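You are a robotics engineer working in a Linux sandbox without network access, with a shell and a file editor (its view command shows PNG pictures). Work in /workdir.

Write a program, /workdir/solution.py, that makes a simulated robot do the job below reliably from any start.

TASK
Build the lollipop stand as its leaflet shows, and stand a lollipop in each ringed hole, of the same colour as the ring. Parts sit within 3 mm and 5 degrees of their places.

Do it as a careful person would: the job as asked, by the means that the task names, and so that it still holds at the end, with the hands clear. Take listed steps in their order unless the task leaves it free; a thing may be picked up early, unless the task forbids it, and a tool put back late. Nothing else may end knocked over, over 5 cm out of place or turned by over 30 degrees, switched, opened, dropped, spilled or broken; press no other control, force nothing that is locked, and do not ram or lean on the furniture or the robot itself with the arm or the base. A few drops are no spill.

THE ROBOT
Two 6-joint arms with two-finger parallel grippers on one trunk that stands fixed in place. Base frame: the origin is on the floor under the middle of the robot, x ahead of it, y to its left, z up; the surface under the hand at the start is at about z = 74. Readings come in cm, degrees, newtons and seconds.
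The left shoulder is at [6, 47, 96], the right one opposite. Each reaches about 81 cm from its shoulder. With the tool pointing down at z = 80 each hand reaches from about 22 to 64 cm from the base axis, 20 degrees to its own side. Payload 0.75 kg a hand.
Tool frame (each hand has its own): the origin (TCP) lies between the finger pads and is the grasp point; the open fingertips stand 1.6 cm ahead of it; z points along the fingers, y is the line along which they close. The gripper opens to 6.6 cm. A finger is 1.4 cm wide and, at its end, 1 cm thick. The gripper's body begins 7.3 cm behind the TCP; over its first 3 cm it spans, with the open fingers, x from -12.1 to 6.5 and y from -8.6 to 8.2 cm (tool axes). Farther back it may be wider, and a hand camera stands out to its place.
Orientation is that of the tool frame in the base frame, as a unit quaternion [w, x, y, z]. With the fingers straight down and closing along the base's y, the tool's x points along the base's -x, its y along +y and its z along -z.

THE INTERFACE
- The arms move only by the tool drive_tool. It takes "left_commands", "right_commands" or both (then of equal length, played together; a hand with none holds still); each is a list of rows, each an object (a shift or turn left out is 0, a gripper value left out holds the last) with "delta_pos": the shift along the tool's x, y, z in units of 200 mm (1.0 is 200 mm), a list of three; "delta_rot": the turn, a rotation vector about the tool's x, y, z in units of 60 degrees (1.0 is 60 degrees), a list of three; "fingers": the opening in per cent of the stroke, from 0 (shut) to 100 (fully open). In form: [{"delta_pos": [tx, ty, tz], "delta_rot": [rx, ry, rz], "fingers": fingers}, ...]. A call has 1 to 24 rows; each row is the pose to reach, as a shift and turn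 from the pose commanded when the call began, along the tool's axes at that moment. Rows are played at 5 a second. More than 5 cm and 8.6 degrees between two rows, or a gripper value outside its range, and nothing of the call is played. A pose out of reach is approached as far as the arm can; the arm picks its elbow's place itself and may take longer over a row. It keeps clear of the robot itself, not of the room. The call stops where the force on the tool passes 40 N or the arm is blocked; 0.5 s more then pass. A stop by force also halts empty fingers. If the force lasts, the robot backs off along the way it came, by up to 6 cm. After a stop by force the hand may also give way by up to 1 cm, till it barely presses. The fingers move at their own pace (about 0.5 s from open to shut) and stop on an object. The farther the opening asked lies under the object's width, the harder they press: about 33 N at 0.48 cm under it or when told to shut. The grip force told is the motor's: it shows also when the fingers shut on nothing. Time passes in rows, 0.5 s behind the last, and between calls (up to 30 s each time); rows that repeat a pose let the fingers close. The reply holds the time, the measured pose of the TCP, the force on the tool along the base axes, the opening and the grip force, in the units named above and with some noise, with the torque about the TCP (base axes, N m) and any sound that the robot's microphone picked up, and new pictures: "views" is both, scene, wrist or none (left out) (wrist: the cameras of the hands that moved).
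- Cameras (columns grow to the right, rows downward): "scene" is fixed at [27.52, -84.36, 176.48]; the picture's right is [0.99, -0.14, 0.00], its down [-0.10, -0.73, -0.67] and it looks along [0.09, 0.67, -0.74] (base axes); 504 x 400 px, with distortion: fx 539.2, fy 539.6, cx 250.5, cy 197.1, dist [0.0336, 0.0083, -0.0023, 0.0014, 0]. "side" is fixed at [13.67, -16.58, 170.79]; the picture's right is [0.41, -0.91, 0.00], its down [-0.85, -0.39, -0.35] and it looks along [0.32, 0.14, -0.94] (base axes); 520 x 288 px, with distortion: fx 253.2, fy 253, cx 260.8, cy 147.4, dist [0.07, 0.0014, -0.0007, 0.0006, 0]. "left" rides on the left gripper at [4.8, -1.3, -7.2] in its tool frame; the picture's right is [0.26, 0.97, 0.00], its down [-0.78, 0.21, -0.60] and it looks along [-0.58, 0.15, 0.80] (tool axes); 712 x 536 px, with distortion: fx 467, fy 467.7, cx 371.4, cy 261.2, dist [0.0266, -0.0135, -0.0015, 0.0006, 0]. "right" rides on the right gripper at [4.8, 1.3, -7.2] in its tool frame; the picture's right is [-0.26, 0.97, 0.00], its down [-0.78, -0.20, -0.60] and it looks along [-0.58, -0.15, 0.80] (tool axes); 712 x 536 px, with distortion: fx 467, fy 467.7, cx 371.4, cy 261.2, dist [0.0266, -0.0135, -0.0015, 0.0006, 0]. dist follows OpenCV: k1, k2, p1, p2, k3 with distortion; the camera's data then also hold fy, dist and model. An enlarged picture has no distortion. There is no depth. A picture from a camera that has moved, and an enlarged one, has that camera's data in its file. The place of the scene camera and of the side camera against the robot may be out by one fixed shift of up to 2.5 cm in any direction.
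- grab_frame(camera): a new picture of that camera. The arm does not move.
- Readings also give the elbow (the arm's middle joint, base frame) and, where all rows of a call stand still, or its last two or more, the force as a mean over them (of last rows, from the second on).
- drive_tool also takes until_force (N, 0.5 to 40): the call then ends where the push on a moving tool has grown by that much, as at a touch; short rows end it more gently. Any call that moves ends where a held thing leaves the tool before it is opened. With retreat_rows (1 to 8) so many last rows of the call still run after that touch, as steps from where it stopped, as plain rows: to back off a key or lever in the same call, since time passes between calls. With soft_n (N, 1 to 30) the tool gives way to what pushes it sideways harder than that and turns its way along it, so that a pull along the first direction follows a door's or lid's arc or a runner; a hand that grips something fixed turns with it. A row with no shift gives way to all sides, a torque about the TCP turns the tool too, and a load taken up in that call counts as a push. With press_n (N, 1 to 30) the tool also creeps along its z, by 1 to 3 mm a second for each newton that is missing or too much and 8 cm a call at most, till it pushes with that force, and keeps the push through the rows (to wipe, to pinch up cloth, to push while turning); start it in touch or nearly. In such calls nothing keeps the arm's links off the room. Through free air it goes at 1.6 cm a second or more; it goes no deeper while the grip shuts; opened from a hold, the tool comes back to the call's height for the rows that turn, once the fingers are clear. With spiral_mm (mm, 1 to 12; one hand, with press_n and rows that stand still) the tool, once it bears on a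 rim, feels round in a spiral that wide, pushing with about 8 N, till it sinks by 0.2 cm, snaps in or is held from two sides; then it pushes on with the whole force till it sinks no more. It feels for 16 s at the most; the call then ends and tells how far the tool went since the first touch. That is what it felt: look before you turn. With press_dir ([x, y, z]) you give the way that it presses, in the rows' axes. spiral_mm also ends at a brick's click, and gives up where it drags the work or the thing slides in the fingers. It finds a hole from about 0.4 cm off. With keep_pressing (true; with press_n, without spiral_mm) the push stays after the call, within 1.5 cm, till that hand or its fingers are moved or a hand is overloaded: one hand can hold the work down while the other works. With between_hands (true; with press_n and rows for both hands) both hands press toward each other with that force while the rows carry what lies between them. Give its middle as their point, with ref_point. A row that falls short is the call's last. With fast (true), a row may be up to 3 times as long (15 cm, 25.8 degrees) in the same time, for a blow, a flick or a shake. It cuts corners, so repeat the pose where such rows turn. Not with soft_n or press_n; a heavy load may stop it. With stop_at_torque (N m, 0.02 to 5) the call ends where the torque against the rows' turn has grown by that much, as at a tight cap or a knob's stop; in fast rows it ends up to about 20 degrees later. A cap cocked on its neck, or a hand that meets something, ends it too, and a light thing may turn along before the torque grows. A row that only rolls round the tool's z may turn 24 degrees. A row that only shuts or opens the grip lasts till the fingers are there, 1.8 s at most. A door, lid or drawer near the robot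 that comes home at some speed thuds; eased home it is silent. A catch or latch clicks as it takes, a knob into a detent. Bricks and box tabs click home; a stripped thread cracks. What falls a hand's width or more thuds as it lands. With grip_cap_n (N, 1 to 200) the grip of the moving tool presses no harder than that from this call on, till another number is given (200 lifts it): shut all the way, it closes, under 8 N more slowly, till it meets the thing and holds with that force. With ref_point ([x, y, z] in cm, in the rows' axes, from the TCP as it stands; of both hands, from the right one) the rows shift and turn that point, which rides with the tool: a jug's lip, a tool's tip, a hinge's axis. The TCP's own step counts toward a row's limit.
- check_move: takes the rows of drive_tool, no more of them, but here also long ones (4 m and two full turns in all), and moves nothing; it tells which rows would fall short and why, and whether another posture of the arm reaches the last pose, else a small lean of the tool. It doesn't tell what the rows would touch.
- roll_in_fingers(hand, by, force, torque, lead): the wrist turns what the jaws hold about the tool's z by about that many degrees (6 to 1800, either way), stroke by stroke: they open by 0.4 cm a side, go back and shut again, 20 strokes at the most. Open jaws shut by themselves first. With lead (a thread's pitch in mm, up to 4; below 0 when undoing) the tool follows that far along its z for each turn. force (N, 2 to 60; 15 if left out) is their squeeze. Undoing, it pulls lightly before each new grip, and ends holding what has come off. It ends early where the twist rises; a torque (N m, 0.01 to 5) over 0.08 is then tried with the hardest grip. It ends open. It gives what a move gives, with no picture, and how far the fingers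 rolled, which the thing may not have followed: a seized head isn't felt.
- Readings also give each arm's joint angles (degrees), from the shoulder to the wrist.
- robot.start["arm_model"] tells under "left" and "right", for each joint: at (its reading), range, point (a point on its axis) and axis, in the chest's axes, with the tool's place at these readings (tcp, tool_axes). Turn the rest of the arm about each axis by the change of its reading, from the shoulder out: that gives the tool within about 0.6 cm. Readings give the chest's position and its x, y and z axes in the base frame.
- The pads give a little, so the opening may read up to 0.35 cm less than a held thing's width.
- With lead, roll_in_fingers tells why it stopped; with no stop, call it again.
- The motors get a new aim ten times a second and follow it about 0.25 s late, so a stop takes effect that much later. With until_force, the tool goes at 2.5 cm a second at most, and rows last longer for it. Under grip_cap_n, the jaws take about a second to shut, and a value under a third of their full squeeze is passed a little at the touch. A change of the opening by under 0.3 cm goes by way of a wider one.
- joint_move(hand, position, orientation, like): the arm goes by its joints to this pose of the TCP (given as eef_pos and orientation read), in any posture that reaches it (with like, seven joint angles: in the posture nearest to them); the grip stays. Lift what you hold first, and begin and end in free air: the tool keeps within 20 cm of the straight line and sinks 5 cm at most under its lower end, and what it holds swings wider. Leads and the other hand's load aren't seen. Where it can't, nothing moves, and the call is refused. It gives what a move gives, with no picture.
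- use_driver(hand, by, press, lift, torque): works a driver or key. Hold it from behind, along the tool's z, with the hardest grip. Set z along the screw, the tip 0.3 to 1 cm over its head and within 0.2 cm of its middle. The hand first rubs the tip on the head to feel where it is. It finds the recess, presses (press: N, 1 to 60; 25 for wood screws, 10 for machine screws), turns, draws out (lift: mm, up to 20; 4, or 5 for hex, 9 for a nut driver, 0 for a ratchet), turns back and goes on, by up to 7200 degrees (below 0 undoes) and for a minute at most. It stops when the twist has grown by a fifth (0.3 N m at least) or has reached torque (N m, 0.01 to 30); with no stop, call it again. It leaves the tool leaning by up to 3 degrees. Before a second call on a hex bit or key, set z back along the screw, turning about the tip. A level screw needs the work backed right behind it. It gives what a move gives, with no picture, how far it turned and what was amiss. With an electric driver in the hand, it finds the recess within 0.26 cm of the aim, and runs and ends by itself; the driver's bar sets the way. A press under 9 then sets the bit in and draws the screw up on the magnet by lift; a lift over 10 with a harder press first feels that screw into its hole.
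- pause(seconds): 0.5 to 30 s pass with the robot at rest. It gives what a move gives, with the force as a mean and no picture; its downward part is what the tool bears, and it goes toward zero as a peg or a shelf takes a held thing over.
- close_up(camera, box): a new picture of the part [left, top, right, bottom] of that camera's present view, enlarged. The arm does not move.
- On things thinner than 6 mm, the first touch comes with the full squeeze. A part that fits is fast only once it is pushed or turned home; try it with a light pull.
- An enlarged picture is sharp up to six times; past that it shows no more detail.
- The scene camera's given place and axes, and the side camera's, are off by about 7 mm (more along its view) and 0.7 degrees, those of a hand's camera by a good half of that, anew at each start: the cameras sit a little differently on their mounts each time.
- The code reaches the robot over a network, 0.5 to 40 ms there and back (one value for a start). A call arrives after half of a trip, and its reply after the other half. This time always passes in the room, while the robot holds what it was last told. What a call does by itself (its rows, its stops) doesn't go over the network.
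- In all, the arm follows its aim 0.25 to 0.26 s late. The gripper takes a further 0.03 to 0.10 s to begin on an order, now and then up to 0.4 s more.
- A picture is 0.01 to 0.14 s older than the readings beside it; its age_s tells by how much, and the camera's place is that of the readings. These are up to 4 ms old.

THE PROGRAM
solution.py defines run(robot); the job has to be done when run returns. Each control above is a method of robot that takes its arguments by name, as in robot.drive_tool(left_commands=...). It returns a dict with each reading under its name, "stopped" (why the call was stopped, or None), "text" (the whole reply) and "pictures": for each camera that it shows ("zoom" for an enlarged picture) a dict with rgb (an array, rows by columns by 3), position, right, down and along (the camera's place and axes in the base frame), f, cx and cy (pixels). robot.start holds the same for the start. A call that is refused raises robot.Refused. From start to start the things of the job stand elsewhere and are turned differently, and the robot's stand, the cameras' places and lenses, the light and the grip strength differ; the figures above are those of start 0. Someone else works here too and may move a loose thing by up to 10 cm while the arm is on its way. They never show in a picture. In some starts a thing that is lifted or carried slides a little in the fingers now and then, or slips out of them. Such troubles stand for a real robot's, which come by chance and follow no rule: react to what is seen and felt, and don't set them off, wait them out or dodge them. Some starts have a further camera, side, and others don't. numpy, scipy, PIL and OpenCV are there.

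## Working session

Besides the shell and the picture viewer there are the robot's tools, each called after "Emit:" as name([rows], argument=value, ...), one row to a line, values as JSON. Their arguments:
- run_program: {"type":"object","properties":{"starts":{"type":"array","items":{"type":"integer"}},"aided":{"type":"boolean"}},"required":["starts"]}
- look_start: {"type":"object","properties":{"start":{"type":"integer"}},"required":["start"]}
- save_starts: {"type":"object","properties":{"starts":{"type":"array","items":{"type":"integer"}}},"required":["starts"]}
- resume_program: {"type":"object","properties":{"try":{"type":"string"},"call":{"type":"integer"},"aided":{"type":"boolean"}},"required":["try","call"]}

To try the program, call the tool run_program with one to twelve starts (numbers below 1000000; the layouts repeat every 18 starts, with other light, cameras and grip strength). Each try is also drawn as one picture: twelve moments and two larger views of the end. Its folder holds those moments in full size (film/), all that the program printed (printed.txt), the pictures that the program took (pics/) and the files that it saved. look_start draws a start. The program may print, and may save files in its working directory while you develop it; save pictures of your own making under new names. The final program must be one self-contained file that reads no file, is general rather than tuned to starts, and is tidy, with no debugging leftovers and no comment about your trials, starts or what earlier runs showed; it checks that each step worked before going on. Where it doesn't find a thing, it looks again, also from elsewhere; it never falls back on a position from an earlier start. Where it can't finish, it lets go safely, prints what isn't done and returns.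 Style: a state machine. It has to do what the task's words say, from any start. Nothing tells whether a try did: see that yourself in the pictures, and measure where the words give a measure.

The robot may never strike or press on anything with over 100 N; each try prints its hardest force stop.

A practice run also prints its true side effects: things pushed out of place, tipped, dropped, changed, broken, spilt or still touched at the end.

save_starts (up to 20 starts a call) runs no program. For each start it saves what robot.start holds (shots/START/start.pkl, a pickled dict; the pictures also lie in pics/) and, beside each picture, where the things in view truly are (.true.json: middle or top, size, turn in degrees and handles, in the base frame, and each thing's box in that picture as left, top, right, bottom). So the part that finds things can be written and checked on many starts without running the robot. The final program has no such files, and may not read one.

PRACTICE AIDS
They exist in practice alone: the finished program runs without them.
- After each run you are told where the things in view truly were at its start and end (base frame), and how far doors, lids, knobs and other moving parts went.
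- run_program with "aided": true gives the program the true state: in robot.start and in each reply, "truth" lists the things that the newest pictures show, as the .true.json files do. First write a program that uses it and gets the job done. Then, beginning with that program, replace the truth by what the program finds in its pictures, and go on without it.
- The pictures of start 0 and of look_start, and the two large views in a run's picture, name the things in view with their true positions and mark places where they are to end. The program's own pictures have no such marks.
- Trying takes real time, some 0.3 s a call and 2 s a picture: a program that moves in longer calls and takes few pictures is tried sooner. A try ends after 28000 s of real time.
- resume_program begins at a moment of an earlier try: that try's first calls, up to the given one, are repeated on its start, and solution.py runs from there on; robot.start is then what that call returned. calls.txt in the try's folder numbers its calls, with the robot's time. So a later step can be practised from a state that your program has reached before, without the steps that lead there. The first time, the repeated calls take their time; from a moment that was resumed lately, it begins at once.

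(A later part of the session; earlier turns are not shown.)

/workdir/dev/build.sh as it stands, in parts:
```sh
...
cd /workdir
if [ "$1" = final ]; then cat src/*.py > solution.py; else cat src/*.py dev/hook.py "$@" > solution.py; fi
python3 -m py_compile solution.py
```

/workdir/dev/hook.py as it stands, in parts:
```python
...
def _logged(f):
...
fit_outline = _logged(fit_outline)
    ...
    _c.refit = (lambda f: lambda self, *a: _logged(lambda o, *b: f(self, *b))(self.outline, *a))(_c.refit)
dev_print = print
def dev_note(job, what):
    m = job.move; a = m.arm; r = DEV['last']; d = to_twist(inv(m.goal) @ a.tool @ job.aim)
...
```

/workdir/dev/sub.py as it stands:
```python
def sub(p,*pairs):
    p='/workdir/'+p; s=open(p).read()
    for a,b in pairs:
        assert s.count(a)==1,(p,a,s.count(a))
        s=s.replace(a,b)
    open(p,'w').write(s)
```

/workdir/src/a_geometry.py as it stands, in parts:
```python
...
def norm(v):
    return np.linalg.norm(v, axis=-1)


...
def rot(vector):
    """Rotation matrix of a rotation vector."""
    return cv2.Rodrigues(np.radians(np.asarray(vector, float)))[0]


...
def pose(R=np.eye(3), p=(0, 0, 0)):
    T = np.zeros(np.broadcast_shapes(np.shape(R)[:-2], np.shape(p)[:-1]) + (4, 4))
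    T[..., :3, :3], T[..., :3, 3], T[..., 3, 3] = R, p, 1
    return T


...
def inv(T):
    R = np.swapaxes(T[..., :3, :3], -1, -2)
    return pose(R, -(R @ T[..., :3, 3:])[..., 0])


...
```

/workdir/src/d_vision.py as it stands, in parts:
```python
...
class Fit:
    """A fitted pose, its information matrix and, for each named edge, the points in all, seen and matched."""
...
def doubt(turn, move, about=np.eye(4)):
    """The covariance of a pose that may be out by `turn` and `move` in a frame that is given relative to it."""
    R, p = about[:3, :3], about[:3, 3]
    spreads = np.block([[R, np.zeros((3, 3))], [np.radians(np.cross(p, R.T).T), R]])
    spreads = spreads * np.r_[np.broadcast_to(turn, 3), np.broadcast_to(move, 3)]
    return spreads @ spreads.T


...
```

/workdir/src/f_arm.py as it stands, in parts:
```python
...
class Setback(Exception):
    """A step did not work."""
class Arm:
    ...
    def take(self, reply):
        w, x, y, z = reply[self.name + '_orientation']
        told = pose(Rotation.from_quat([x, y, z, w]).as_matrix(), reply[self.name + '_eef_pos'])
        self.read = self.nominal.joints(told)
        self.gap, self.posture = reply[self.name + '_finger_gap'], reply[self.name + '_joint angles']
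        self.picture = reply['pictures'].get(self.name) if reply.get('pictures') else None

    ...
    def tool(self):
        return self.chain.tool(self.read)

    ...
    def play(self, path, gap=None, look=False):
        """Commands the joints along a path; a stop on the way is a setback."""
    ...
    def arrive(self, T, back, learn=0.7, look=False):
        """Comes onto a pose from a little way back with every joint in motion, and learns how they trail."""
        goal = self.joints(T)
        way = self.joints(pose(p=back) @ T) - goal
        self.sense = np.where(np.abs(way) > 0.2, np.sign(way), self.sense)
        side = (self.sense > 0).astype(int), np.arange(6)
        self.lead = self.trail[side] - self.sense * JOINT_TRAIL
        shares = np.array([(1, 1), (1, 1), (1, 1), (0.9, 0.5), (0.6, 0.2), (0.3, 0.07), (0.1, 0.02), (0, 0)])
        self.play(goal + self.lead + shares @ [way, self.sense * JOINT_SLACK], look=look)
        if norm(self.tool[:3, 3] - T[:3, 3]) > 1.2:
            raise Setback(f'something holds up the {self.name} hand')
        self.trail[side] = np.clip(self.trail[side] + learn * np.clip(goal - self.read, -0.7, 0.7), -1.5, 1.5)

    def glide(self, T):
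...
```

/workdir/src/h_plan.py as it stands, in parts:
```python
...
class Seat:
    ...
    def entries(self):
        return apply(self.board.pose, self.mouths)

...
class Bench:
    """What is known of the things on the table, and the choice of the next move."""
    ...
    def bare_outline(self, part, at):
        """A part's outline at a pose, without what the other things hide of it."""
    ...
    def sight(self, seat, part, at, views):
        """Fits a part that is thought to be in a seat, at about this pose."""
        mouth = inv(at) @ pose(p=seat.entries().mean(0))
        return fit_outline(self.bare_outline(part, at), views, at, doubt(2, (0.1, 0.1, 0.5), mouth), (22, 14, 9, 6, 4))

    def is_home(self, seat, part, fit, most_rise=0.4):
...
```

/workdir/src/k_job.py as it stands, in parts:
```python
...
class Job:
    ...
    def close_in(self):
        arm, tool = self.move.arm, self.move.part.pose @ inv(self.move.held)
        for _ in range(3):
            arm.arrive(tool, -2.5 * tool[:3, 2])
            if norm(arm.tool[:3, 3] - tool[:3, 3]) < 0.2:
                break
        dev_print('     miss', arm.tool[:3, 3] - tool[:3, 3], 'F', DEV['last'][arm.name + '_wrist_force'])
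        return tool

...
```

```bash
cd /workdir/dev; python3 - <<'E'
from sub import sub
sub('src/f_arm.py',('''        """Comes onto a pose from a little way back with every joint in motion, and learns how they trail."""
''','''        """Comes onto a pose from a little way back with every joint in motion, and learns how they trail.

        Returns whether it is in free air there; if not, it stops pressing on what it touches.
        """
'''),('''        if norm(self.tool[:3, 3] - T[:3, 3]) > 1.2:
            raise Setback(f'something holds up the {self.name} hand')
        self.trail[side] = np.clip(self.trail[side] + learn * np.clip(goal - self.read, -0.7, 0.7), -1.5, 1.5)
''','''        is_free, miss = norm(self.force) < 12, norm(self.tool[:3, 3] - T[:3, 3])
        if not is_free:
            self.play([self.read] * 2, look=look)
        if miss > 1.2:
            raise Setback(f'something holds up the {self.name} hand')
        step = learn * is_free * np.clip(goal - self.read, -0.7, 0.7)
        self.trail[side] = np.clip(self.trail[side] + step, -1.5, 1.5)
        return is_free
'''),('''        self.picture = reply['pictures']''','''        self.force = np.array(reply[self.name + '_wrist_force'])
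        self.picture = reply['pictures']'''))
sub('src/k_job.py',('''            arm.arrive(tool, -2.5 * tool[:3, 2])
            if norm(arm.tool[:3, 3] - tool[:3, 3]) < 0.2:
''','''            if not arm.arrive(tool, -2.5 * tool[:3, 2]) or norm(arm.tool[:3, 3] - tool[:3, 3]) < 0.2:
'''))
sub('src/h_plan.py',('''        mouth = inv(at) @ pose(p=seat.entries().mean(0))
        return fit_outline(self.bare_outline(part, at), views, at, doubt(2, (0.1, 0.1, 0.5), mouth), (22, 14, 9, 6, 4))
''','''        mouth, outline = inv(at) @ pose(p=seat.entries().mean(0)), self.bare_outline(part, at)
        leans = pose(rot([(0, 0, 0), (3.5, 0, 0), (-3.5, 0, 0), (0, 3.5, 0), (0, -3.5, 0)]))
        fits = (fit_outline(outline, views, at, doubt(2.5, (0.1, 0.1, 0.5), mouth), (22, 14, 9, 6, 4), start=start)
                for start in at @ mouth @ leans @ inv(mouth))
        return max(fits, key=Fit.matched)
'''))
sub('dev/hook.py',("dev_print = print\n","""Bench.sight = (lambda f: lambda self, seat, part, at, views: _logged(lambda o, *b: f(self, seat, part, at, views))(part.outline, views, at))(Bench.sight)
dev_print = print
"""))
E
cd ..; sed -n 30,40p src/a_geometry.py; cat src/g_finding.py; dev/build.sh dev/stop2.py
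```

```text
def rot(vector):
    """Rotation matrix of a rotation vector."""
    return cv2.Rodrigues(np.radians(np.asarray(vector, float)))[0]


def rotvec(R):
    return np.degrees(Rotation.from_matrix(R).as_rotvec())




# ---------------------------------------------------------------- finding things

LEAFLET_WIDTH, LEAFLET_LEAN = 42.0, 25.0
HOLDERS = (24.0, 11.2, 2.0), (15.0, 14.0, 2.0)


def patches(view, colour):
    """The convex outline, in pixels, of each patch of a colour."""
    contours = cv2.findContours(view.mask(colour), cv2.RETR_EXTERNAL, cv2.CHAIN_APPROX_SIMPLE)[0]
    return [2.0 * cv2.convexHull(c)[:, 0] for c in contours if cv2.contourArea(c) >= 12]


def find_board(board, view, level):
    """Finds a board by its rings, given the rough height of its top. The camera's pose may be well out."""
    spots = {}
    for colour in board.rings:
        circles = [cv2.minEnclosingCircle(view.on_level(outline, level)[:, :2].astype(np.float32))
                   for outline in patches(view, colour)]
        spots[colour] = [complex(*centre) for centre, radius in circles if 0.7 < radius / RING_RADIUS < 1.4]
    rings = {colour: complex(*xy) for colour, xy in board.rings.items()}
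    guesses = {}
    for a, b in itertools.combinations(rings, 2):
        for p, q in itertools.product(spots[a], spots[b]):
            turn = (q - p) / (rings[b] - rings[a])
            if 0.8 < abs(turn) < 1.25:
                origin = p - turn * rings[a]
                hits = tuple((c, s) for c in rings for s in spots[c] if abs(origin + turn * rings[c] - s) < 1)
                guesses[hits] = pose(rz(np.angle(turn, deg=True)), (origin.real, origin.imag, level))
    for hits in sorted(guesses, key=len, reverse=True)[:3]:
        points = [(*board.rings[colour], 0) for colour, _ in hits]
        pixels = view.project([(spot.real, spot.imag, level) for _, spot in hits])

        def misses(x):
            return np.r_[(view.project(apply(guesses[hits] @ from_twist(x), points)) - pixels).ravel(), x / 2]
        guess = guesses[hits] @ from_twist(least_squares(misses, np.zeros(6)).x)
        fit = fit_outline(board.outline, [view], guess, doubt(5, 2), (20, 12, 6, 3, 2), 1.2)
        if board.is_seen(fit):
            return fit
    return None


def showing(views, point, most=8):
    """The nearest views that have a point in plain view."""
    return sorted((view for view in views if view.shows(point[None])[0]),
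                  key=lambda view: norm(view.at[:3, 3] - point))[:most]


class TableMap:
    """Views laid over a grid of half-centimetre cells that covers the table around the base."""

    def __init__(self, base, views, xs=(-20, 28), ys=(-52, 56)):
        self.views, self.tints = views, {}
        self.frame = base @ shift(xs[0], ys[0], TABLE - base[2, 3])
        x, y = np.meshgrid(np.arange(0, xs[1] - xs[0], 0.5), np.arange(0, ys[1] - ys[0], 0.5))
        self.points = apply(self.frame, np.stack([x, y, 0 * x], -1))

    def place(self, cell, angle, height=0.0):
        return self.frame @ pose(rz(angle), (cell[0] / 2, cell[1] / 2, height))

    def covers(self, points, margin=0.0):
        xy = apply(inv(self.frame), points)[..., :2]
        return np.all((xy > margin) & (xy < np.array(self.points.shape[1::-1]) / 2 - margin), -1)

    def share_of(self, colour, heights):
        """For each cell, how far the views agree that the colour fills these heights above it."""
        total, count = 0, 0
        for height in heights:
            if height not in self.tints:
                colours, seen = map(np.array, zip(*(view.colours_at(self.points + height * UP) for view in self.views)))
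                self.tints[height] = hue_saturation(colours[seen]), seen
            tints, seen = self.tints[height]
            alike = np.zeros(seen.shape, np.float32)
            alike[seen] = likeness(*tints, colour)
            total, count = total + alike.sum(0), count + seen.sum(0)
        return np.float32(total / (count + 0.5 * len(heights)))

    def picture(self, height):
        """The median colour of each cell, and the cells that no view shows."""
        layers = []
        for view in self.views:
            colours, seen = view.colours_at(self.points + height * UP)
            seen &= angle_between(view.at[:3, 3] - self.points, UP) < 52
            layers.append(np.where(seen[..., None], colours, np.nan))
        layers = np.sort(layers, 0)
        picture = np.take_along_axis(layers, np.sum(np.isfinite(layers), 0)[None] // 2, 0)[0]
        return np.where(np.isnan(picture), np.nanmedian(picture, (0, 1)), picture), np.isnan(picture[..., 0])

    def matches(self, shares, length, width, rounding, count):
        """The best places (cell, angle) of an oblong with rounded corners whose shares exceed those around it."""
        half = math.ceil(math.hypot(length, width)) + 6
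        offsets = np.stack(np.meshgrid(*[np.arange(-half, half + 1) / 2] * 2), -1)
        angles = np.arange(0, 180, min(40 / length, 5) if length > 2 * rounding else 180)
        responses = []
        for angle in angles:
            beyond = np.abs(offsets @ rz(angle)[:2, :2]) - np.array([length, width]) / 2 + rounding
            outside = norm(np.maximum(beyond, 0)) - rounding
            inner, outer = outside <= 0, (outside > 0.7 * rounding) & (outside < 0.7 * rounding + 1.5)
            responses.append(cv2.filter2D(shares, -1, inner / inner.sum() - outer / outer.sum(),
                                          borderType=cv2.BORDER_CONSTANT))
        best, turns, found = np.max(responses, 0), np.argmax(responses, 0), []
        for _ in range(count):
            _, value, _, cell = cv2.minMaxLoc(best)
            if value > 0.15:
                found.append((cell, angles[turns[cell[::-1]]]))
            cv2.circle(best, cell, 6, 0, -1)
        return found

    def strokes(self, colour, heights, length, width, count):
        return self.matches(self.share_of(colour, heights), length, width, width / 2, count)

    def clutter(self, known):
        """Solids for the holders, the leaflet and other bulky things, and a flat one for all that is not bare table."""
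        picture, unseen = self.picture(1.5)
        level, coloured = picture.mean(-1) / np.median(picture.mean(-1)), hue_saturation(picture)[1] > 0.28
        darkness, holders = np.clip((0.8 - level) / 0.25, 0, 1 - 0.7 * coloured), []
        for size in HOLDERS:
            for cell, angle in self.matches(darkness, *size[:2], 0, 1):
                holders.append(Solid(self.place(cell, angle, size[2] / 2), np.array(size) / 2 + [0.1, 0.1, 0]))
                darkness[holders[-1].distance(self.points) < 1] = 0
        apart = clearance(self.points[..., None, :], 0, known) > 3
        bulky = Relief(self.frame, smoothed(smoothed((unseen | coloured) & apart, 1, 4), 9, 6), 4.5)
        marked = Relief(self.frame, (unseen | smoothed((level < 0.7) | coloured, 5, 1)) & apart, 0)
        return [*holders, bulky, self.leaflet()], marked

    def leaflet(self):
        """The leaning leaflet, found by the foot and sides of its creamy paper; else a wall across the back."""
        picture, _ = self.picture(0.2)
        warmth = np.float32((picture[..., 0] - picture[..., 2]) / picture.mean(-1))
        sideways, backward = (np.clip((np.roll(warmth, -2, k) - np.roll(warmth, 2, k)) / 0.04, -1, 1) for k in (0, 1))
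        cells, first = round(LEAFLET_WIDTH), round(0.6 * warmth.shape[1])
        side = np.roll(cv2.blur(sideways, (12, 3)), -8, 1)
        scores = cv2.blur(backward, (3, 2 * cells)) + 0.15 * (np.roll(side, cells, 0) - np.roll(side, -cells, 0))
        _, best, _, (column, row) = cv2.minMaxLoc(scores[:, first:-14])
        if best < 0.5:
            return block(self.place((first + 8, 0), 0), (0, 60), (-50, 150), (0, 27))
        foot, half = self.place((first + column - 1, row), 0), LEAFLET_WIDTH / 2 + 0.5
        return block(foot @ pose(ry(LEAFLET_LEAN)), (0, 30), (-half, half), (0, 31))


def disc(diameter):
    return cv2.getStructuringElement(cv2.MORPH_ELLIPSE, (round(2 * diameter) | 1,) * 2)


def smoothed(mask, hole, speck):
    """A table mask without the holes and the specks of up to these widths."""
    closed = cv2.morphologyEx(np.uint8(mask), cv2.MORPH_CLOSE, disc(hole))
    return cv2.morphologyEx(closed, cv2.MORPH_OPEN, disc(speck)) > 0


def find_sign(sign, table):
    """Finds the sign standing upright."""
    fits = []
    for cell, angle in table.strokes('print', (3.5, 5, 6.5, 11.8), 2 * sign.half_width, 1.2, 14):
        guess = table.place(cell, angle - 90, 2.3)
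        views = showing(table.views, apply(guess, (0, 0, 7)), 8)
        if views:
            fits.append(fit_outline(sign.outline, views, guess, doubt((0.5, 2, 5), (0.7, 1, 0.3)), (20, 12, 8, 5, 3)))
    fits = [fit for fit in fits if sign.is_seen(fit) and fit.share('top', 'side', 'foot') > 0.6]
    return max(fits, key=Fit.matched, default=NOT_FOUND)


def find_post(post, table, is_free):
    """Finds a post that stands in a hole or lies on the table."""
    guesses = [table.place(cell, 0, 2.2 + post.half) for cell, _ in table.strokes('wood', (4, 6, 8), 2, 2, 6)]
    guesses += [table.place(cell, angle, height) @ pose(ry(90))
                for height in (1, 3.3) for cell, angle in table.strokes('wood', (height,), 8, 2, 3)]
    fits = []
    for guess in guesses:
        views = showing(table.views, guess[:3, 3], 6)
        if views and is_free(guess[:3, 3]):
            turn = (1, 1, 0.01) if guess[2, 2] > 0.9 else (8, 3, 0.01)
            fits.append(fit_outline(post.outline, views, guess, doubt(turn, 0.7), (16, 10, 6, 4, 3)))
    return max(filter(post.is_seen, fits), key=Fit.share, default=NOT_FOUND)


def resting_stick(lollipop, views, head):
    """The likeliest direction of the stick of a lollipop at rest, and the evidence for it."""
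    lowest = math.degrees(math.asin(min((head[2] - TABLE - lollipop.stick_radius) / lollipop.length, 1)))
    azimuth, dip = grid(np.arange(0, 360, 2.5), np.arange(lowest, -7, -3))
    directions = (rz(azimuth) @ ry(dip))[..., 0]
    neck, stick = lollipop.stick_evidence(views, head, directions, 0.42)
    evidence = stick * (0.3 + neck) + 0.2 * (dip == lowest) + 0.3 * (dip == 90)
    return directions[np.argmax(evidence)], evidence.max()


def find_lollipop(lollipop, table, is_free):
    """Finds a lollipop at rest by its round head, at any height where one may lie or stand, and by its stick."""
    tried, best = [], (0, NOT_FOUND)
    for height in (1.35, 3.6, 8.1, 12.7, 17.4):
        for cell, _ in table.strokes(lollipop.colour, (height,), 2.4, 2.4, 8 if height < 10 else 3):
            guess = table.place(cell, 0, height)
            views = showing(table.views, guess[:3, 3], 6)
            if not views or not is_free(guess[:3, 3]):
                continue
            fit = fit_outline(lollipop.head_outline, views, guess, doubt(0.01, (0.7, 0.7, 1)), (16, 10, 6, 4, 3))
            head = fit.pose[:3, 3].copy()
            rise = head[2] - TABLE - lollipop.resting[2, 3]
            if not lollipop.is_seen(fit) or not is_free(head) or rise < -1 or any(norm(head - p) < 0.7 for p in tried):
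                continue
            tried.append(fit.pose[:3, 3])
            head[2] -= rise * (rise < 0.6)
            direction, evidence = resting_stick(lollipop, views, head)
            score = fit.share() * evidence * min(len(views), 3) ** 0.5 * (0.6 if height > 10 else 1)
            dev_print('      ?', lollipop.colour, head, direction, '%.2f %.2f' % (fit.share(), evidence), len(views))
            if evidence > 0.4 and score > best[0]:
                guess = pose(rz(heading(direction)) @ ry(-angle_between(direction, -UP)), head)
                spreads = ((3, 0.5, 0.01), (0.05, 0.3, 0.3)) if rise < 0.6 else ((2, 2, 0.01), 0.3)
                best = score, fit_outline(lollipop.outline, views, guess, doubt(*spreads), (4, 3, 2))
    return best[1]


def calibrate(arms, sightings, base):
    """Fits the arms' errors and the base's pose to its poses in the cameras; returns it and each view's misfit."""
    count = len(ERROR_SPREAD)
    groups = []
    for arm in arms:
        own = [(view, fit) for view, fit in sightings if view.arm == arm.name]
        spreads = [np.linalg.inv(fit.information) + np.diag([0.15] * 3 + [0.03] * 3) ** 2 for _, fit in own]
        groups.append((np.array([view.joints for view, _ in own]).reshape(-1, 6),
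                       np.array([fit.pose for _, fit in own]).reshape(-1, 4, 4),
                       np.array([np.linalg.inv(np.linalg.cholesky(s)) for s in spreads]).reshape(-1, 6, 6)))

    def placed(x):
        return base @ pose(rz(x[-1]), x[-4:-1])

    def misfits(x):
        rows = []
        for i, (arm, (q, seen, weights)) in enumerate(zip(arms, groups)):
            arm.calibrate(x[i * count:(i + 1) * count] * ERROR_SPREAD)
            if len(q):
                twists = to_twist(inv(arm.chain.tool(q) @ arm.camera @ seen) @ placed(x))
                rows.append((weights @ twists[..., None])[..., 0])
        return np.vstack(rows)

    def residuals(x):
        misses = misfits(x).ravel()
        return np.r_[misses / (1 + (misses / 3) ** 2) ** 0.25, x[:-4], (placed(x)[2, 3] - TABLE - Base.size[2]) / 0.3]

    x = least_squares(residuals, np.r_[np.concatenate([arm.errors / ERROR_SPREAD for arm in arms]), [0] * 4]).x
    return placed(x), np.sqrt(np.mean(misfits(x) ** 2, 1))
```

Emit:
run_program(starts=[100,101,102,103,104,105,106,107])

```text
start 100: the program ran to its end; ended at 196 s after 76 calls; force stops 0; side effects: lo post0 is still touched; picture: runs/029_start100/film.png
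truly, at the start (base frame, cm): stand post middle [51.8, -26.4, 79.5], turned -83.0 degrees; stand post middle [52.7, -33.4, 79.5], turned -83.0 degrees; stand shelf middle [38.6, -15.1, 74.9], turned 87.0 degrees; lollipop sign middle [61.4, -28.7, 80.7], turned -83.0 degrees; purple lollipop middle [65.0, 23.6, 74.9], turned -130.0 degrees; blue lollipop middle [36.9, 23.6, 74.9], turned -27.0 degrees; pink lollipop middle [42.5, 9.5, 74.9], turned -72.0 degrees; red lollipop middle [50.3, 29.2, 74.9], turned 158.0 degrees; yellow lollipop middle [63.0, -14.5, 74.9], turned -120.0 degrees; green lollipop middle [41.6, 4.8, 74.9], turned -13.0 degrees; orange lollipop middle [62.1, 29.9, 74.9], turned -96.0 degrees; brown lollipop middle [48.4, 14.7, 78.8], turned -129.0 degrees; stand base middle [51.8, -3.5, 75.3], turned -90.0 degrees; lollipop holder middle [51.8, 18.0, 75.0], turned -90.0 degrees; parts holder middle [56.7, -29.3, 75.0], turned -83.0 degrees; green toffee middle [43.5, -42.5, 75.2], turned -89.0 degrees
truly, at the end (base frame, cm): stand post middle [55.3, 5.1, 80.1], turned -43.0 degrees; stand post middle [52.7, -33.5, 79.5], turned -82.0 degrees; stand shelf middle [38.6, -15.1, 74.9], turned 87.0 degrees; lollipop sign middle [61.5, -28.8, 80.7], turned -82.0 degrees; purple lollipop middle [35.9, 35.3, 74.9], turned 23.0 degrees; blue lollipop middle [36.9, 23.6, 74.9], turned -27.0 degrees; pink lollipop middle [42.5, 9.5, 74.9], turned -72.0 degrees; red lollipop middle [50.3, 29.2, 74.9], turned 158.0 degrees; yellow lollipop middle [43.8, -32.6, 74.9], turned -153.0 degrees; green lollipop middle [41.6, 4.8, 74.9], turned -13.0 degrees; orange lollipop middle [62.1, 29.9, 74.9], turned -96.0 degrees; stand base middle [51.8, -3.5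, 75.3], turned -90.0 degrees; brown lollipop middle [48.4, 14.7, 78.8], turned -129.0 degrees; lollipop holder middle [51.8, 18.0, 75.0], turned -90.0 degrees; lollipop leaflet middle [78.2, -3.5, 87.3], turned -90.0 degrees; folded orange t-shirt middle [52.0, 44.5, 77.1], turned -89.0 degrees
[76 196s] EXCEPTION > Input matrix must be 1x3 or 3x1 for a rotation vector, or 3x3 for a rotation matrix:
>     '((srcSz == Size(3, 1) || srcSz == Size(1, 3)) && srccn == 1) || (srcSz == Size(1, 1) && srccn == 3) || (srcSz == Size(3, 3) && srccn == 1)'
> where
>     'srcSz' is [3 x 5]


filled 0
[76 196s] real 230 s, cpu 17 s

start 101: the program ran to its end; ended at 325 s after 126 calls; force stops 0; side effects: lo post0 is still touched; picture: runs/029_start101/film.png
truly, at the start (base frame, cm): stand post middle [47.8, -25.3, 79.5], turned -92.0 degrees; stand post middle [47.6, -32.3, 79.5], turned -92.0 degrees; stand shelf middle [35.4, -14.2, 74.9], turned -92.0 degrees; lollipop sign middle [57.0, -29.0, 80.7], turned -92.0 degrees; purple lollipop middle [45.2, 28.1, 74.9], turned -78.0 degrees; blue lollipop middle [68.9, 21.0, 74.9], turned 73.0 degrees; pink lollipop middle [33.2, 9.0, 74.9], turned -178.0 degrees; red lollipop middle [58.2, -12.2, 74.9], turned -47.0 degrees; yellow lollipop middle [36.5, 21.3, 74.9], turned 72.0 degrees; green lollipop middle [31.7, 23.5, 74.9], turned -110.0 degrees; orange lollipop middle [58.0, -5.2, 74.9], turned 103.0 degrees; brown lollipop middle [43.4, 9.7, 78.8], turned -129.0 degrees; stand base middle [46.8, -8.5, 75.3], turned -90.0 degrees; parts holder middle [52.2, -28.9, 75.0], turned -92.0 degrees; lollipop holder middle [46.8, 13.0, 75.0], turned -90.0 degrees; green toffee middle [38.5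, -47.5, 75.2], turned -89.0 degrees
truly, at the end (base frame, cm): stand post middle [50.3, 0.1, 80.1], turned -18.0 degrees; stand post middle [47.7, -32.3, 79.5], turned -92.0 degrees; stand shelf middle [35.4, -14.2, 74.9], turned -92.0 degrees; lollipop sign middle [57.2, -29.1, 80.7], turned -92.0 degrees; purple lollipop middle [45.2, 28.1, 74.9], turned -78.0 degrees; blue lollipop middle [31.9, 2.7, 74.9], turned 11.0 degrees; pink lollipop middle [39.1, -32.5, 74.9], turned 172.0 degrees; red lollipop middle [31.6, -42.0, 74.9], turned 131.0 degrees; yellow lollipop middle [57.5, 26.0, 74.9], turned -70.0 degrees; green lollipop middle [31.0, 25.4, 74.9], turned -77.0 degrees; orange lollipop middle [31.5, -32.9, 74.9], turned 166.0 degrees; brown lollipop middle [43.4, 9.7, 78.8], turned -129.0 degrees; lollipop holder middle [46.8, 13.0, 75.0], turned -90.0 degrees; stand base middle [46.8, -8.5, 75.3], turned -90.0 degrees; lollipop leaflet middle [73.2, -8.5, 87.3], turned -90.0 degrees; parts holder middle [52.3, -28.9, 75.0], turned -92.0 degrees
[90 238s] Setback: something holds up the right hand.
[98 256s] Setback: something holds up the right hand.
[126 325s] EXCEPTION > Input matrix must be 1x3 or 3x1 for a rotation vector, or 3x3 for a rotation matrix:
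>     '((srcSz == Size(3, 1) || srcSz == Size(1, 3)) && srccn == 1) || (srcSz == Size(1, 1) && srccn == 3) || (srcSz == Size(3, 3) && srccn == 1)'
> where
>     'srcSz' is [3 x 5]


filled 0
[126 325s] real 392 s, cpu 23 s

start 102: the program ran to its end; ended at 205 s after 80 calls; force stops 0; side effects: lo post1 is still touched; picture: runs/029_start102/film.png
truly, at the start (base frame, cm): stand post middle [41.1, -16.9, 79.5], turned -123.0 degrees; stand post middle [37.3, -22.8, 79.5], turned -123.0 degrees; stand shelf middle [31.6, 0.0, 74.9], turned -94.0 degrees; lollipop sign middle [47.0, -24.8, 80.7], turned -123.0 degrees; purple lollipop middle [31.5, 21.5, 74.9], turned -142.0 degrees; blue lollipop middle [57.0, 33.0, 74.9], turned -50.0 degrees; pink lollipop middle [34.6, 31.4, 74.9], turned -77.0 degrees; red lollipop middle [42.4, 33.1, 74.9], turned 72.0 degrees; yellow lollipop middle [69.1, 29.3, 74.9], turned 118.0 degrees; green lollipop middle [57.7, -1.5, 74.9], turned -142.0 degrees; orange lollipop middle [31.0, 15.4, 74.9], turned -138.0 degrees; brown lollipop middle [43.4, 19.7, 78.8], turned -129.0 degrees; stand base middle [46.8, 1.5, 75.3], turned -90.0 degrees; lollipop holder middle [46.8, 23.0, 75.0], turned -90.0 degrees; parts holder middle [43.0, -22.3, 75.0], turned -123.0 degrees; folded orange t-shirt middle [47.0, 49.5, 77.1], turned -89.0 degrees
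truly, at the end (base frame, cm): stand post middle [41.1, -16.9, 79.5], turned -122.0 degrees; stand post middle [50.3, 10.2, 80.1], turned -139.0 degrees; stand shelf middle [31.6, 0.0, 74.9], turned -94.0 degrees; lollipop sign middle [47.1, -24.9, 80.7], turned -122.0 degrees; purple lollipop middle [31.5, 21.5, 74.9], turned -142.0 degrees; blue lollipop middle [57.0, 33.0, 74.9], turned -50.0 degrees; pink lollipop middle [34.6, 31.4, 74.9], turned -77.0 degrees; red lollipop middle [42.4, 33.1, 74.9], turned 72.0 degrees; yellow lollipop middle [32.2, 41.2, 74.9], turned 11.0 degrees; green lollipop middle [32.0, -18.3, 74.9], turned 167.0 degrees; orange lollipop middle [31.0, 15.4, 74.9], turned -138.0 degrees; brown lollipop middle [43.4, 19.7, 78.8], turned -129.0 degrees; stand base middle [46.8, 1.5, 75.3], turned -90.0 degrees; lollipop holder middle [46.8, 23.0, 75.0], turned -90.0 degrees; lollipop leaflet middle [73.2, 1.5, 87.3], turned -90.0 degrees; folded orange t-shirt middle [47.0, 49.5, 77.1], turned -89.0 degrees
[80 205s] EXCEPTION > Input matrix must be 1x3 or 3x1 for a rotation vector, or 3x3 for a rotation matrix:
>     '((srcSz == Size(3, 1) || srcSz == Size(1, 3)) && srccn == 1) || (srcSz == Size(1, 1) && srccn == 3) || (srcSz == Size(3, 3) && srccn == 1)'
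> where
>     'srcSz' is [3 x 5]


filled 0
[80 205s] real 262 s, cpu 18 s

start 103: the program ran to its end; ended at 301 s after 121 calls; force stops 0; side effects: lo post0 is still touched; picture: runs/029_start103/film.png
truly, at the start (base frame, cm): stand post middle [33.6, -30.5, 79.5], turned -70.0 degrees; stand post middle [36.0, -37.1, 79.5], turned -70.0 degrees; stand shelf middle [35.3, -4.7, 74.9], turned -94.0 degrees; lollipop sign middle [43.5, -30.7, 80.7], turned -70.0 degrees; purple lollipop middle [60.1, 7.2, 75.3], turned -59.0 degrees; blue lollipop middle [36.5, 23.0, 74.9], turned 81.0 degrees; pink lollipop middle [30.9, 13.4, 74.9], turned -12.0 degrees; red lollipop middle [46.6, 24.4, 74.9], turned -19.0 degrees; yellow lollipop middle [64.4, 17.5, 74.9], turned 104.0 degrees; green lollipop middle [63.5, 26.8, 74.9], turned 164.0 degrees; orange lollipop middle [30.6, 24.2, 74.9], turned 40.0 degrees; brown lollipop middle [43.4, 9.7, 78.8], turned -129.0 degrees; stand base middle [46.8, -8.5, 75.3], turned -90.0 degrees; lollipop holder middle [46.8, 13.0, 75.0], turned -90.0 degrees; parts holder middle [39.1, -32.3, 75.0], turned -70.0 degrees; folded orange t-shirt middle [47.0, 39.5, 77.1], turned -89.0 degrees
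truly, at the end (base frame, cm): stand post middle [50.3, 0.2, 80.1], turned -106.0 degrees; stand post middle [35.8, -37.1, 79.5], turned -70.0 degrees; stand shelf middle [35.3, -4.7, 74.9], turned -94.0 degrees; lollipop sign middle [43.4, -30.6, 80.7], turned -70.0 degrees; purple lollipop middle [57.0, -27.3, 74.9], turned 9.0 degrees; blue lollipop middle [36.5, 23.0, 74.9], turned 81.0 degrees; pink lollipop middle [30.9, 13.4, 74.9], turned -12.0 degrees; red lollipop middle [46.6, 24.4, 74.9], turned -19.0 degrees; yellow lollipop middle [38.1, 27.2, 74.9], turned -92.0 degrees; green lollipop middle [63.5, 26.8, 74.9], turned 164.0 degrees; orange lollipop middle [30.6, 24.2, 74.9], turned 40.0 degrees; brown lollipop middle [46.0, 8.3, 78.8], turned -131.0 degrees; lollipop holder middle [49.6, 11.4, 75.0], turned -92.0 degrees; stand base middle [46.8, -8.5, 75.3], turned -90.0 degrees; lollipop leaflet middle [73.2, -8.5, 87.3], turned -90.0 degrees; folded orange t-shirt middle [47.0, 39.5, 77.1], turned -89.0 degrees
[58 145s] Setback: something holds up the left hand.
[121 301s] EXCEPTION > Input matrix must be 1x3 or 3x1 for a rotation vector, or 3x3 for a rotation matrix:
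>     '((srcSz == Size(3, 1) || srcSz == Size(1, 3)) && srccn == 1) || (srcSz == Size(1, 1) && srccn == 3) || (srcSz == Size(3, 3) && srccn == 1)'
> where
>     'srcSz' is [3 x 5]


filled 0
[121 301s] real 363 s, cpu 36 s

start 104: the program ran to its end; ended at 212 s after 84 calls; force stops 0; side effects: lo post0 is still touched; picture: runs/029_start104/film.png
truly, at the start (base frame, cm): stand post middle [40.3, -26.9, 79.5], turned -109.0 degrees; stand post middle [38.0, -33.5, 79.5], turned -109.0 degrees; stand shelf middle [30.3, -9.5, 74.9], turned -90.0 degrees; lollipop sign middle [47.8, -33.3, 80.7], turned -109.0 degrees; purple lollipop middle [46.8, 20.4, 74.9], turned 113.0 degrees; blue lollipop middle [37.1, -3.1, 74.9], turned -24.0 degrees; pink lollipop middle [58.6, 0.1, 74.9], turned -175.0 degrees; red lollipop middle [71.6, 18.6, 74.9], turned -158.0 degrees; yellow lollipop middle [42.9, 24.1, 74.9], turned -92.0 degrees; green lollipop middle [30.7, 9.8, 74.9], turned 178.0 degrees; orange lollipop middle [58.4, -4.6, 74.9], turned 71.0 degrees; brown lollipop middle [43.4, 9.7, 78.8], turned -129.0 degrees; stand base middle [46.8, -8.5, 75.3], turned -90.0 degrees; parts holder middle [43.4, -31.7, 75.0], turned -109.0 degrees; lollipop holder middle [46.8, 13.0, 75.0], turned -90.0 degrees; green toffee middle [38.5, -47.5, 75.2], turned -89.0 degrees
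truly, at the end (base frame, cm): stand post middle [50.3, 0.1, 80.1], turned -59.0 degrees; stand post middle [38.0, -33.5, 79.5], turned -109.0 degrees; stand shelf middle [30.3, -9.5, 74.9], turned -90.0 degrees; lollipop sign middle [47.9, -33.3, 80.7], turned -109.0 degrees; purple lollipop middle [46.8, 20.4, 74.9], turned 113.0 degrees; blue lollipop middle [37.1, -3.1, 74.9], turned -24.0 degrees; pink lollipop middle [57.9, 24.8, 74.9], turned -92.0 degrees; red lollipop middle [65.3, 30.2, 74.9], turned -86.0 degrees; yellow lollipop middle [42.9, 24.1, 74.9], turned -92.0 degrees; green lollipop middle [30.7, 9.8, 74.9], turned 178.0 degrees; orange lollipop middle [54.6, -38.0, 74.9], turned 168.0 degrees; stand base middle [46.8, -8.5, 75.3], turned -90.0 degrees; brown lollipop middle [43.4, 9.7, 78.8], turned -129.0 degrees; lollipop holder middle [46.8, 13.0, 75.0], turned -90.0 degrees; lollipop leaflet middle [73.2, -8.5, 87.3], turned -90.0 degrees; folded orange t-shirt middle [47.0, 39.5, 77.1], turned -89.0 degrees
[84 212s] EXCEPTION > Input matrix must be 1x3 or 3x1 for a rotation vector, or 3x3 for a rotation matrix:
>     '((srcSz == Size(3, 1) || srcSz == Size(1, 3)) && srccn == 1) || (srcSz == Size(1, 1) && srccn == 3) || (srcSz == Size(3, 3) && srccn == 1)'
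> where
>     'srcSz' is [3 x 5]


filled 0
[84 212s] real 260 s, cpu 19 s

start 105: the program ran to its end; ended at 209 s after 80 calls; force stops 0; side effects: lo post1 is still touched; picture: runs/029_start105/film.png
truly, at the start (base frame, cm): stand post middle [43.8, -29.1, 79.5], turned -82.0 degrees; stand post middle [44.8, -36.1, 79.5], turned -82.0 degrees; stand shelf middle [34.1, -18.8, 74.9], turned 77.0 degrees; lollipop sign middle [53.5, -31.3, 80.7], turned -82.0 degrees; purple lollipop middle [52.9, 22.9, 74.9], turned 115.0 degrees; blue lollipop middle [33.2, 0.9, 74.9], turned -27.0 degrees; pink lollipop middle [34.8, 22.6, 74.9], turned -105.0 degrees; red lollipop middle [41.3, 23.3, 74.9], turned 76.0 degrees; yellow lollipop middle [58.3, -12.0, 74.9], turned 144.0 degrees; green lollipop middle [65.3, 17.8, 74.9], turned 142.0 degrees; orange lollipop middle [30.7, 20.6, 74.9], turned -93.0 degrees; brown lollipop middle [43.4, 9.7, 78.8], turned -129.0 degrees; stand base middle [46.8, -8.5, 75.3], turned -90.0 degrees; lollipop holder middle [46.8, 13.0, 75.0], turned -90.0 degrees; parts holder middle [48.8, -32.0, 75.0], turned -82.0 degrees; folded orange t-shirt middle [47.0, 39.5, 77.1], turned -89.0 degrees
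truly, at the end (base frame, cm): stand post middle [43.6, -29.1, 79.5], turned -83.0 degrees; stand post middle [50.3, 0.2, 80.1], turned -139.0 degrees; stand shelf middle [34.1, -18.8, 74.9], turned 77.0 degrees; lollipop sign middle [53.3, -31.4, 80.7], turned -83.0 degrees; purple lollipop middle [52.9, 22.9, 74.9], turned 115.0 degrees; blue lollipop middle [33.2, 0.9, 74.9], turned -27.0 degrees; pink lollipop middle [34.8, 22.6, 74.9], turned -105.0 degrees; red lollipop middle [41.3, 23.3, 74.9], turned 76.0 degrees; yellow lollipop middle [32.7, -38.1, 74.9], turned -170.0 degrees; green lollipop middle [62.6, 29.3, 74.9], turned -176.0 degrees; orange lollipop middle [30.7, 20.6, 74.9], turned -93.0 degrees; brown lollipop middle [43.4, 9.7, 78.8], turned -129.0 degrees; lollipop holder middle [46.8, 13.0, 75.0], turned -90.0 degrees; stand base middle [46.8, -8.5, 75.3], turned -90.0 degrees; lollipop leaflet middle [73.2, -8.5, 87.3], turned -90.0 degrees; folded orange t-shirt middle [47.0, 39.5, 77.1], turned -89.0 degrees
[80 209s] EXCEPTION > Input matrix must be 1x3 or 3x1 for a rotation vector, or 3x3 for a rotation matrix:
>     '((srcSz == Size(3, 1) || srcSz == Size(1, 3)) && srccn == 1) || (srcSz == Size(1, 1) && srccn == 3) || (srcSz == Size(3, 3) && srccn == 1)'
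> where
>     'srcSz' is [3 x 5]


filled 0
[80 209s] real 252 s, cpu 18 s

start 106: the program ran to its end; ended at 202 s after 76 calls; force stops 0; side effects: lo post0 is still touched; picture: runs/029_start106/film.png
truly, at the start (base frame, cm): stand post middle [42.8, -26.9, 79.5], turned -98.0 degrees; stand post middle [41.9, -33.9, 79.5], turned -98.0 degrees; stand shelf middle [32.8, -11.0, 74.9], turned -96.0 degrees; lollipop sign middle [51.5, -31.7, 80.7], turned -98.0 degrees; purple lollipop middle [59.2, -6.9, 75.0], turned -90.0 degrees; blue lollipop middle [31.3, 21.2, 74.9], turned -45.0 degrees; pink lollipop middle [45.3, 24.4, 74.9], turned -160.0 degrees; red lollipop middle [31.4, 7.2, 74.9], turned -33.0 degrees; yellow lollipop middle [52.6, 24.2, 74.9], turned -146.0 degrees; green lollipop middle [58.7, -16.2, 74.9], turned 162.0 degrees; orange lollipop middle [66.0, 22.7, 74.9], turned -142.0 degrees; brown lollipop middle [43.4, 9.7, 78.8], turned -129.0 degrees; lollipop holder middle [46.8, 13.0, 75.0], turned -90.0 degrees; folded orange t-shirt middle [47.0, 39.5, 77.1], turned -89.0 degrees; stand base middle [46.8, -8.5, 75.3], turned -90.0 degrees; folded orange t-shirt middle [47.3, 39.9, 75.0], turned -91.0 degrees
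truly, at the end (base frame, cm): stand post middle [50.4, 0.1, 80.1], turned -13.0 degrees; stand post middle [41.9, -33.8, 79.5], turned -98.0 degrees; stand shelf middle [32.8, -11.0, 74.9], turned -96.0 degrees; lollipop sign middle [51.6, -31.7, 80.7], turned -98.0 degrees; purple lollipop middle [32.9, -30.4, 74.9], turned -171.0 degrees; blue lollipop middle [31.3, 21.2, 74.9], turned -45.0 degrees; pink lollipop middle [45.3, 24.4, 74.9], turned -160.0 degrees; red lollipop middle [31.4, 7.2, 74.9], turned -33.0 degrees; yellow lollipop middle [52.6, 24.2, 74.9], turned -146.0 degrees; green lollipop middle [61.2, -43.2, 74.9], turned -157.0 degrees; orange lollipop middle [66.0, 22.7, 74.9], turned -142.0 degrees; brown lollipop middle [43.4, 9.7, 78.8], turned -129.0 degrees; stand base middle [46.8, -8.5, 75.3], turned -90.0 degrees; lollipop holder middle [46.8, 13.0, 75.0], turned -90.0 degrees; lollipop leaflet middle [73.2, -8.5, 87.3], turned -90.0 degrees; folded orange t-shirt middle [47.0, 39.5, 77.1], turned -89.0 degrees
[76 202s] EXCEPTION > Input matrix must be 1x3 or 3x1 for a rotation vector, or 3x3 for a rotation matrix:
>     '((srcSz == Size(3, 1) || srcSz == Size(1, 3)) && srccn == 1) || (srcSz == Size(1, 1) && srccn == 3) || (srcSz == Size(3, 3) && srccn == 1)'
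> where
>     'srcSz' is [3 x 5]


filled 0
[76 202s] real 257 s, cpu 18 s

start 107: the program ran to its end; ended at 270 s after 105 calls; force stops 0; side effects: lo post0 is still touched; picture: runs/029_start107/film.png
truly, at the start (base frame, cm): stand post middle [45.3, -26.0, 79.5], turned -91.0 degrees; stand post middle [45.2, -33.0, 79.5], turned -91.0 degrees; stand shelf middle [32.3, -9.8, 74.9], turned -97.0 degrees; lollipop sign middle [54.5, -29.6, 80.7], turned -91.0 degrees; purple lollipop middle [68.1, 22.9, 74.9], turned 35.0 degrees; blue lollipop middle [43.1, 23.4, 74.9], turned -116.0 degrees; pink lollipop middle [57.0, -7.3, 74.9], turned 158.0 degrees; red lollipop middle [43.4, 24.9, 75.2], turned -160.0 degrees; yellow lollipop middle [34.1, 24.5, 74.9], turned -107.0 degrees; green lollipop middle [57.2, -13.0, 74.9], turned -39.0 degrees; orange lollipop middle [54.3, 8.4, 74.9], turned 165.0 degrees; brown lollipop middle [38.0, 8.8, 78.8], turned -129.0 degrees; lollipop holder middle [41.4, 12.0, 75.0], turned -90.0 degrees; stand base middle [46.8, -8.5, 75.3], turned -90.0 degrees; folded orange t-shirt middle [47.0, 39.5, 77.1], turned -89.0 degrees; parts holder middle [49.8, -29.5, 75.0], turned -91.0 degrees
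truly, at the end (base frame, cm): stand post middle [50.4, 0.1, 80.1], turned -44.0 degrees; stand post middle [45.2, -33.1, 79.5], turned -91.0 degrees; stand shelf middle [32.3, -9.8, 74.9], turned -97.0 degrees; lollipop sign middle [54.5, -29.7, 80.7], turned -91.0 degrees; purple lollipop middle [51.7, 24.7, 74.9], turned 89.0 degrees; blue lollipop middle [43.1, 23.4, 74.9], turned -116.0 degrees; pink lollipop middle [34.5, -24.2, 74.9], turned 84.0 degrees; red lollipop middle [43.4, 24.9, 75.2], turned -160.0 degrees; yellow lollipop middle [34.1, 24.5, 74.9], turned -107.0 degrees; green lollipop middle [33.7, -32.4, 74.9], turned -151.0 degrees; orange lollipop middle [56.3, 9.6, 74.9], turned 150.0 degrees; stand base middle [46.8, -8.5, 75.3], turned -90.0 degrees; lollipop holder middle [41.8, 12.0, 75.0], turned -89.0 degrees; brown lollipop middle [38.4, 8.7, 78.8], turned -128.0 degrees; lollipop leaflet middle [72.7, -6.6, 87.3], turned -92.0 degrees; folded orange t-shirt middle [47.0, 39.5, 77.1], turned -89.0 degrees
[105 270s] EXCEPTION > Input matrix must be 1x3 or 3x1 for a rotation vector, or 3x3 for a rotation matrix:
>     '((srcSz == Size(3, 1) || srcSz == Size(1, 3)) && srccn == 1) || (srcSz == Size(1, 1) && srccn == 3) || (srcSz == Size(3, 3) && srccn == 1)'
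> where
>     'srcSz' is [3 x 5]


filled 0
[105 270s] real 310 s, cpu 22 s
```

```bash
cd /workdir; ls; ls runs | tail -5; wc -l src/*; grep -n "leans" src/*.py
```

```text
__pycache__
dev
pics
runs
shots
solution.py
src
start0
v
029_start103
029_start104
029_start105
029_start106
029_start107
   132 src/a_geometry.py
    48 src/b_chain.py
    70 src/c_solids.py
   271 src/d_vision.py
   311 src/e_parts.py
   288 src/f_arm.py
   242 src/g_finding.py
   378 src/h_plan.py
   538 src/k_job.py
  2278 total
src/f_arm.py:283:    def viewpoints(self, target, distance, leans, rolls=(0, 180)):
src/f_arm.py:286:        R = tool_axes(*grid(ahead + np.arange(-75, 76, 15), leans, rolls))
src/h_plan.py:152:        leans = pose(rot([(0, 0, 0), (3.5, 0, 0), (-3.5, 0, 0), (0, 3.5, 0), (0, -3.5, 0)]))
src/h_plan.py:154:                for start in at @ mouth @ leans @ inv(mouth))
src/h_plan.py:178:        """By how many degrees the sign leans backward in its slot."""
src/k_job.py:33:        self.views, self.looks, self.leans = [], 0, []
src/k_job.py:67:    def sight_postures(self, arm, target, distances, leans, rolls=(0, 180), steepest=50):
src/k_job.py:68:        poses = np.concatenate([arm.viewpoints(target, d, leans, rolls) for d in distances])
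src/k_job.py:509:        self.leans.append(self.bench.lean(self.views))
src/k_job.py:510:        dev_print('     lean', self.leans)
src/k_job.py:511:        if abs(self.leans[-1]) < min(MOST_LEAN, 1.9 + 0.15 * len(self.leans)) or len(self.leans) > 2 * MOST_TRIES:
src/k_job.py:513:        move = self.bench.straightening(self.leans[-1] + 0.3 * np.sum(np.sign(self.leans)))
src/k_job.py:532:        if self.leans and abs(self.leans[-1]) >= MOST_LEAN:
src/k_job.py:533:            print(f'The sign still leans by {abs(self.leans[-1]):.0f} degrees.')
```

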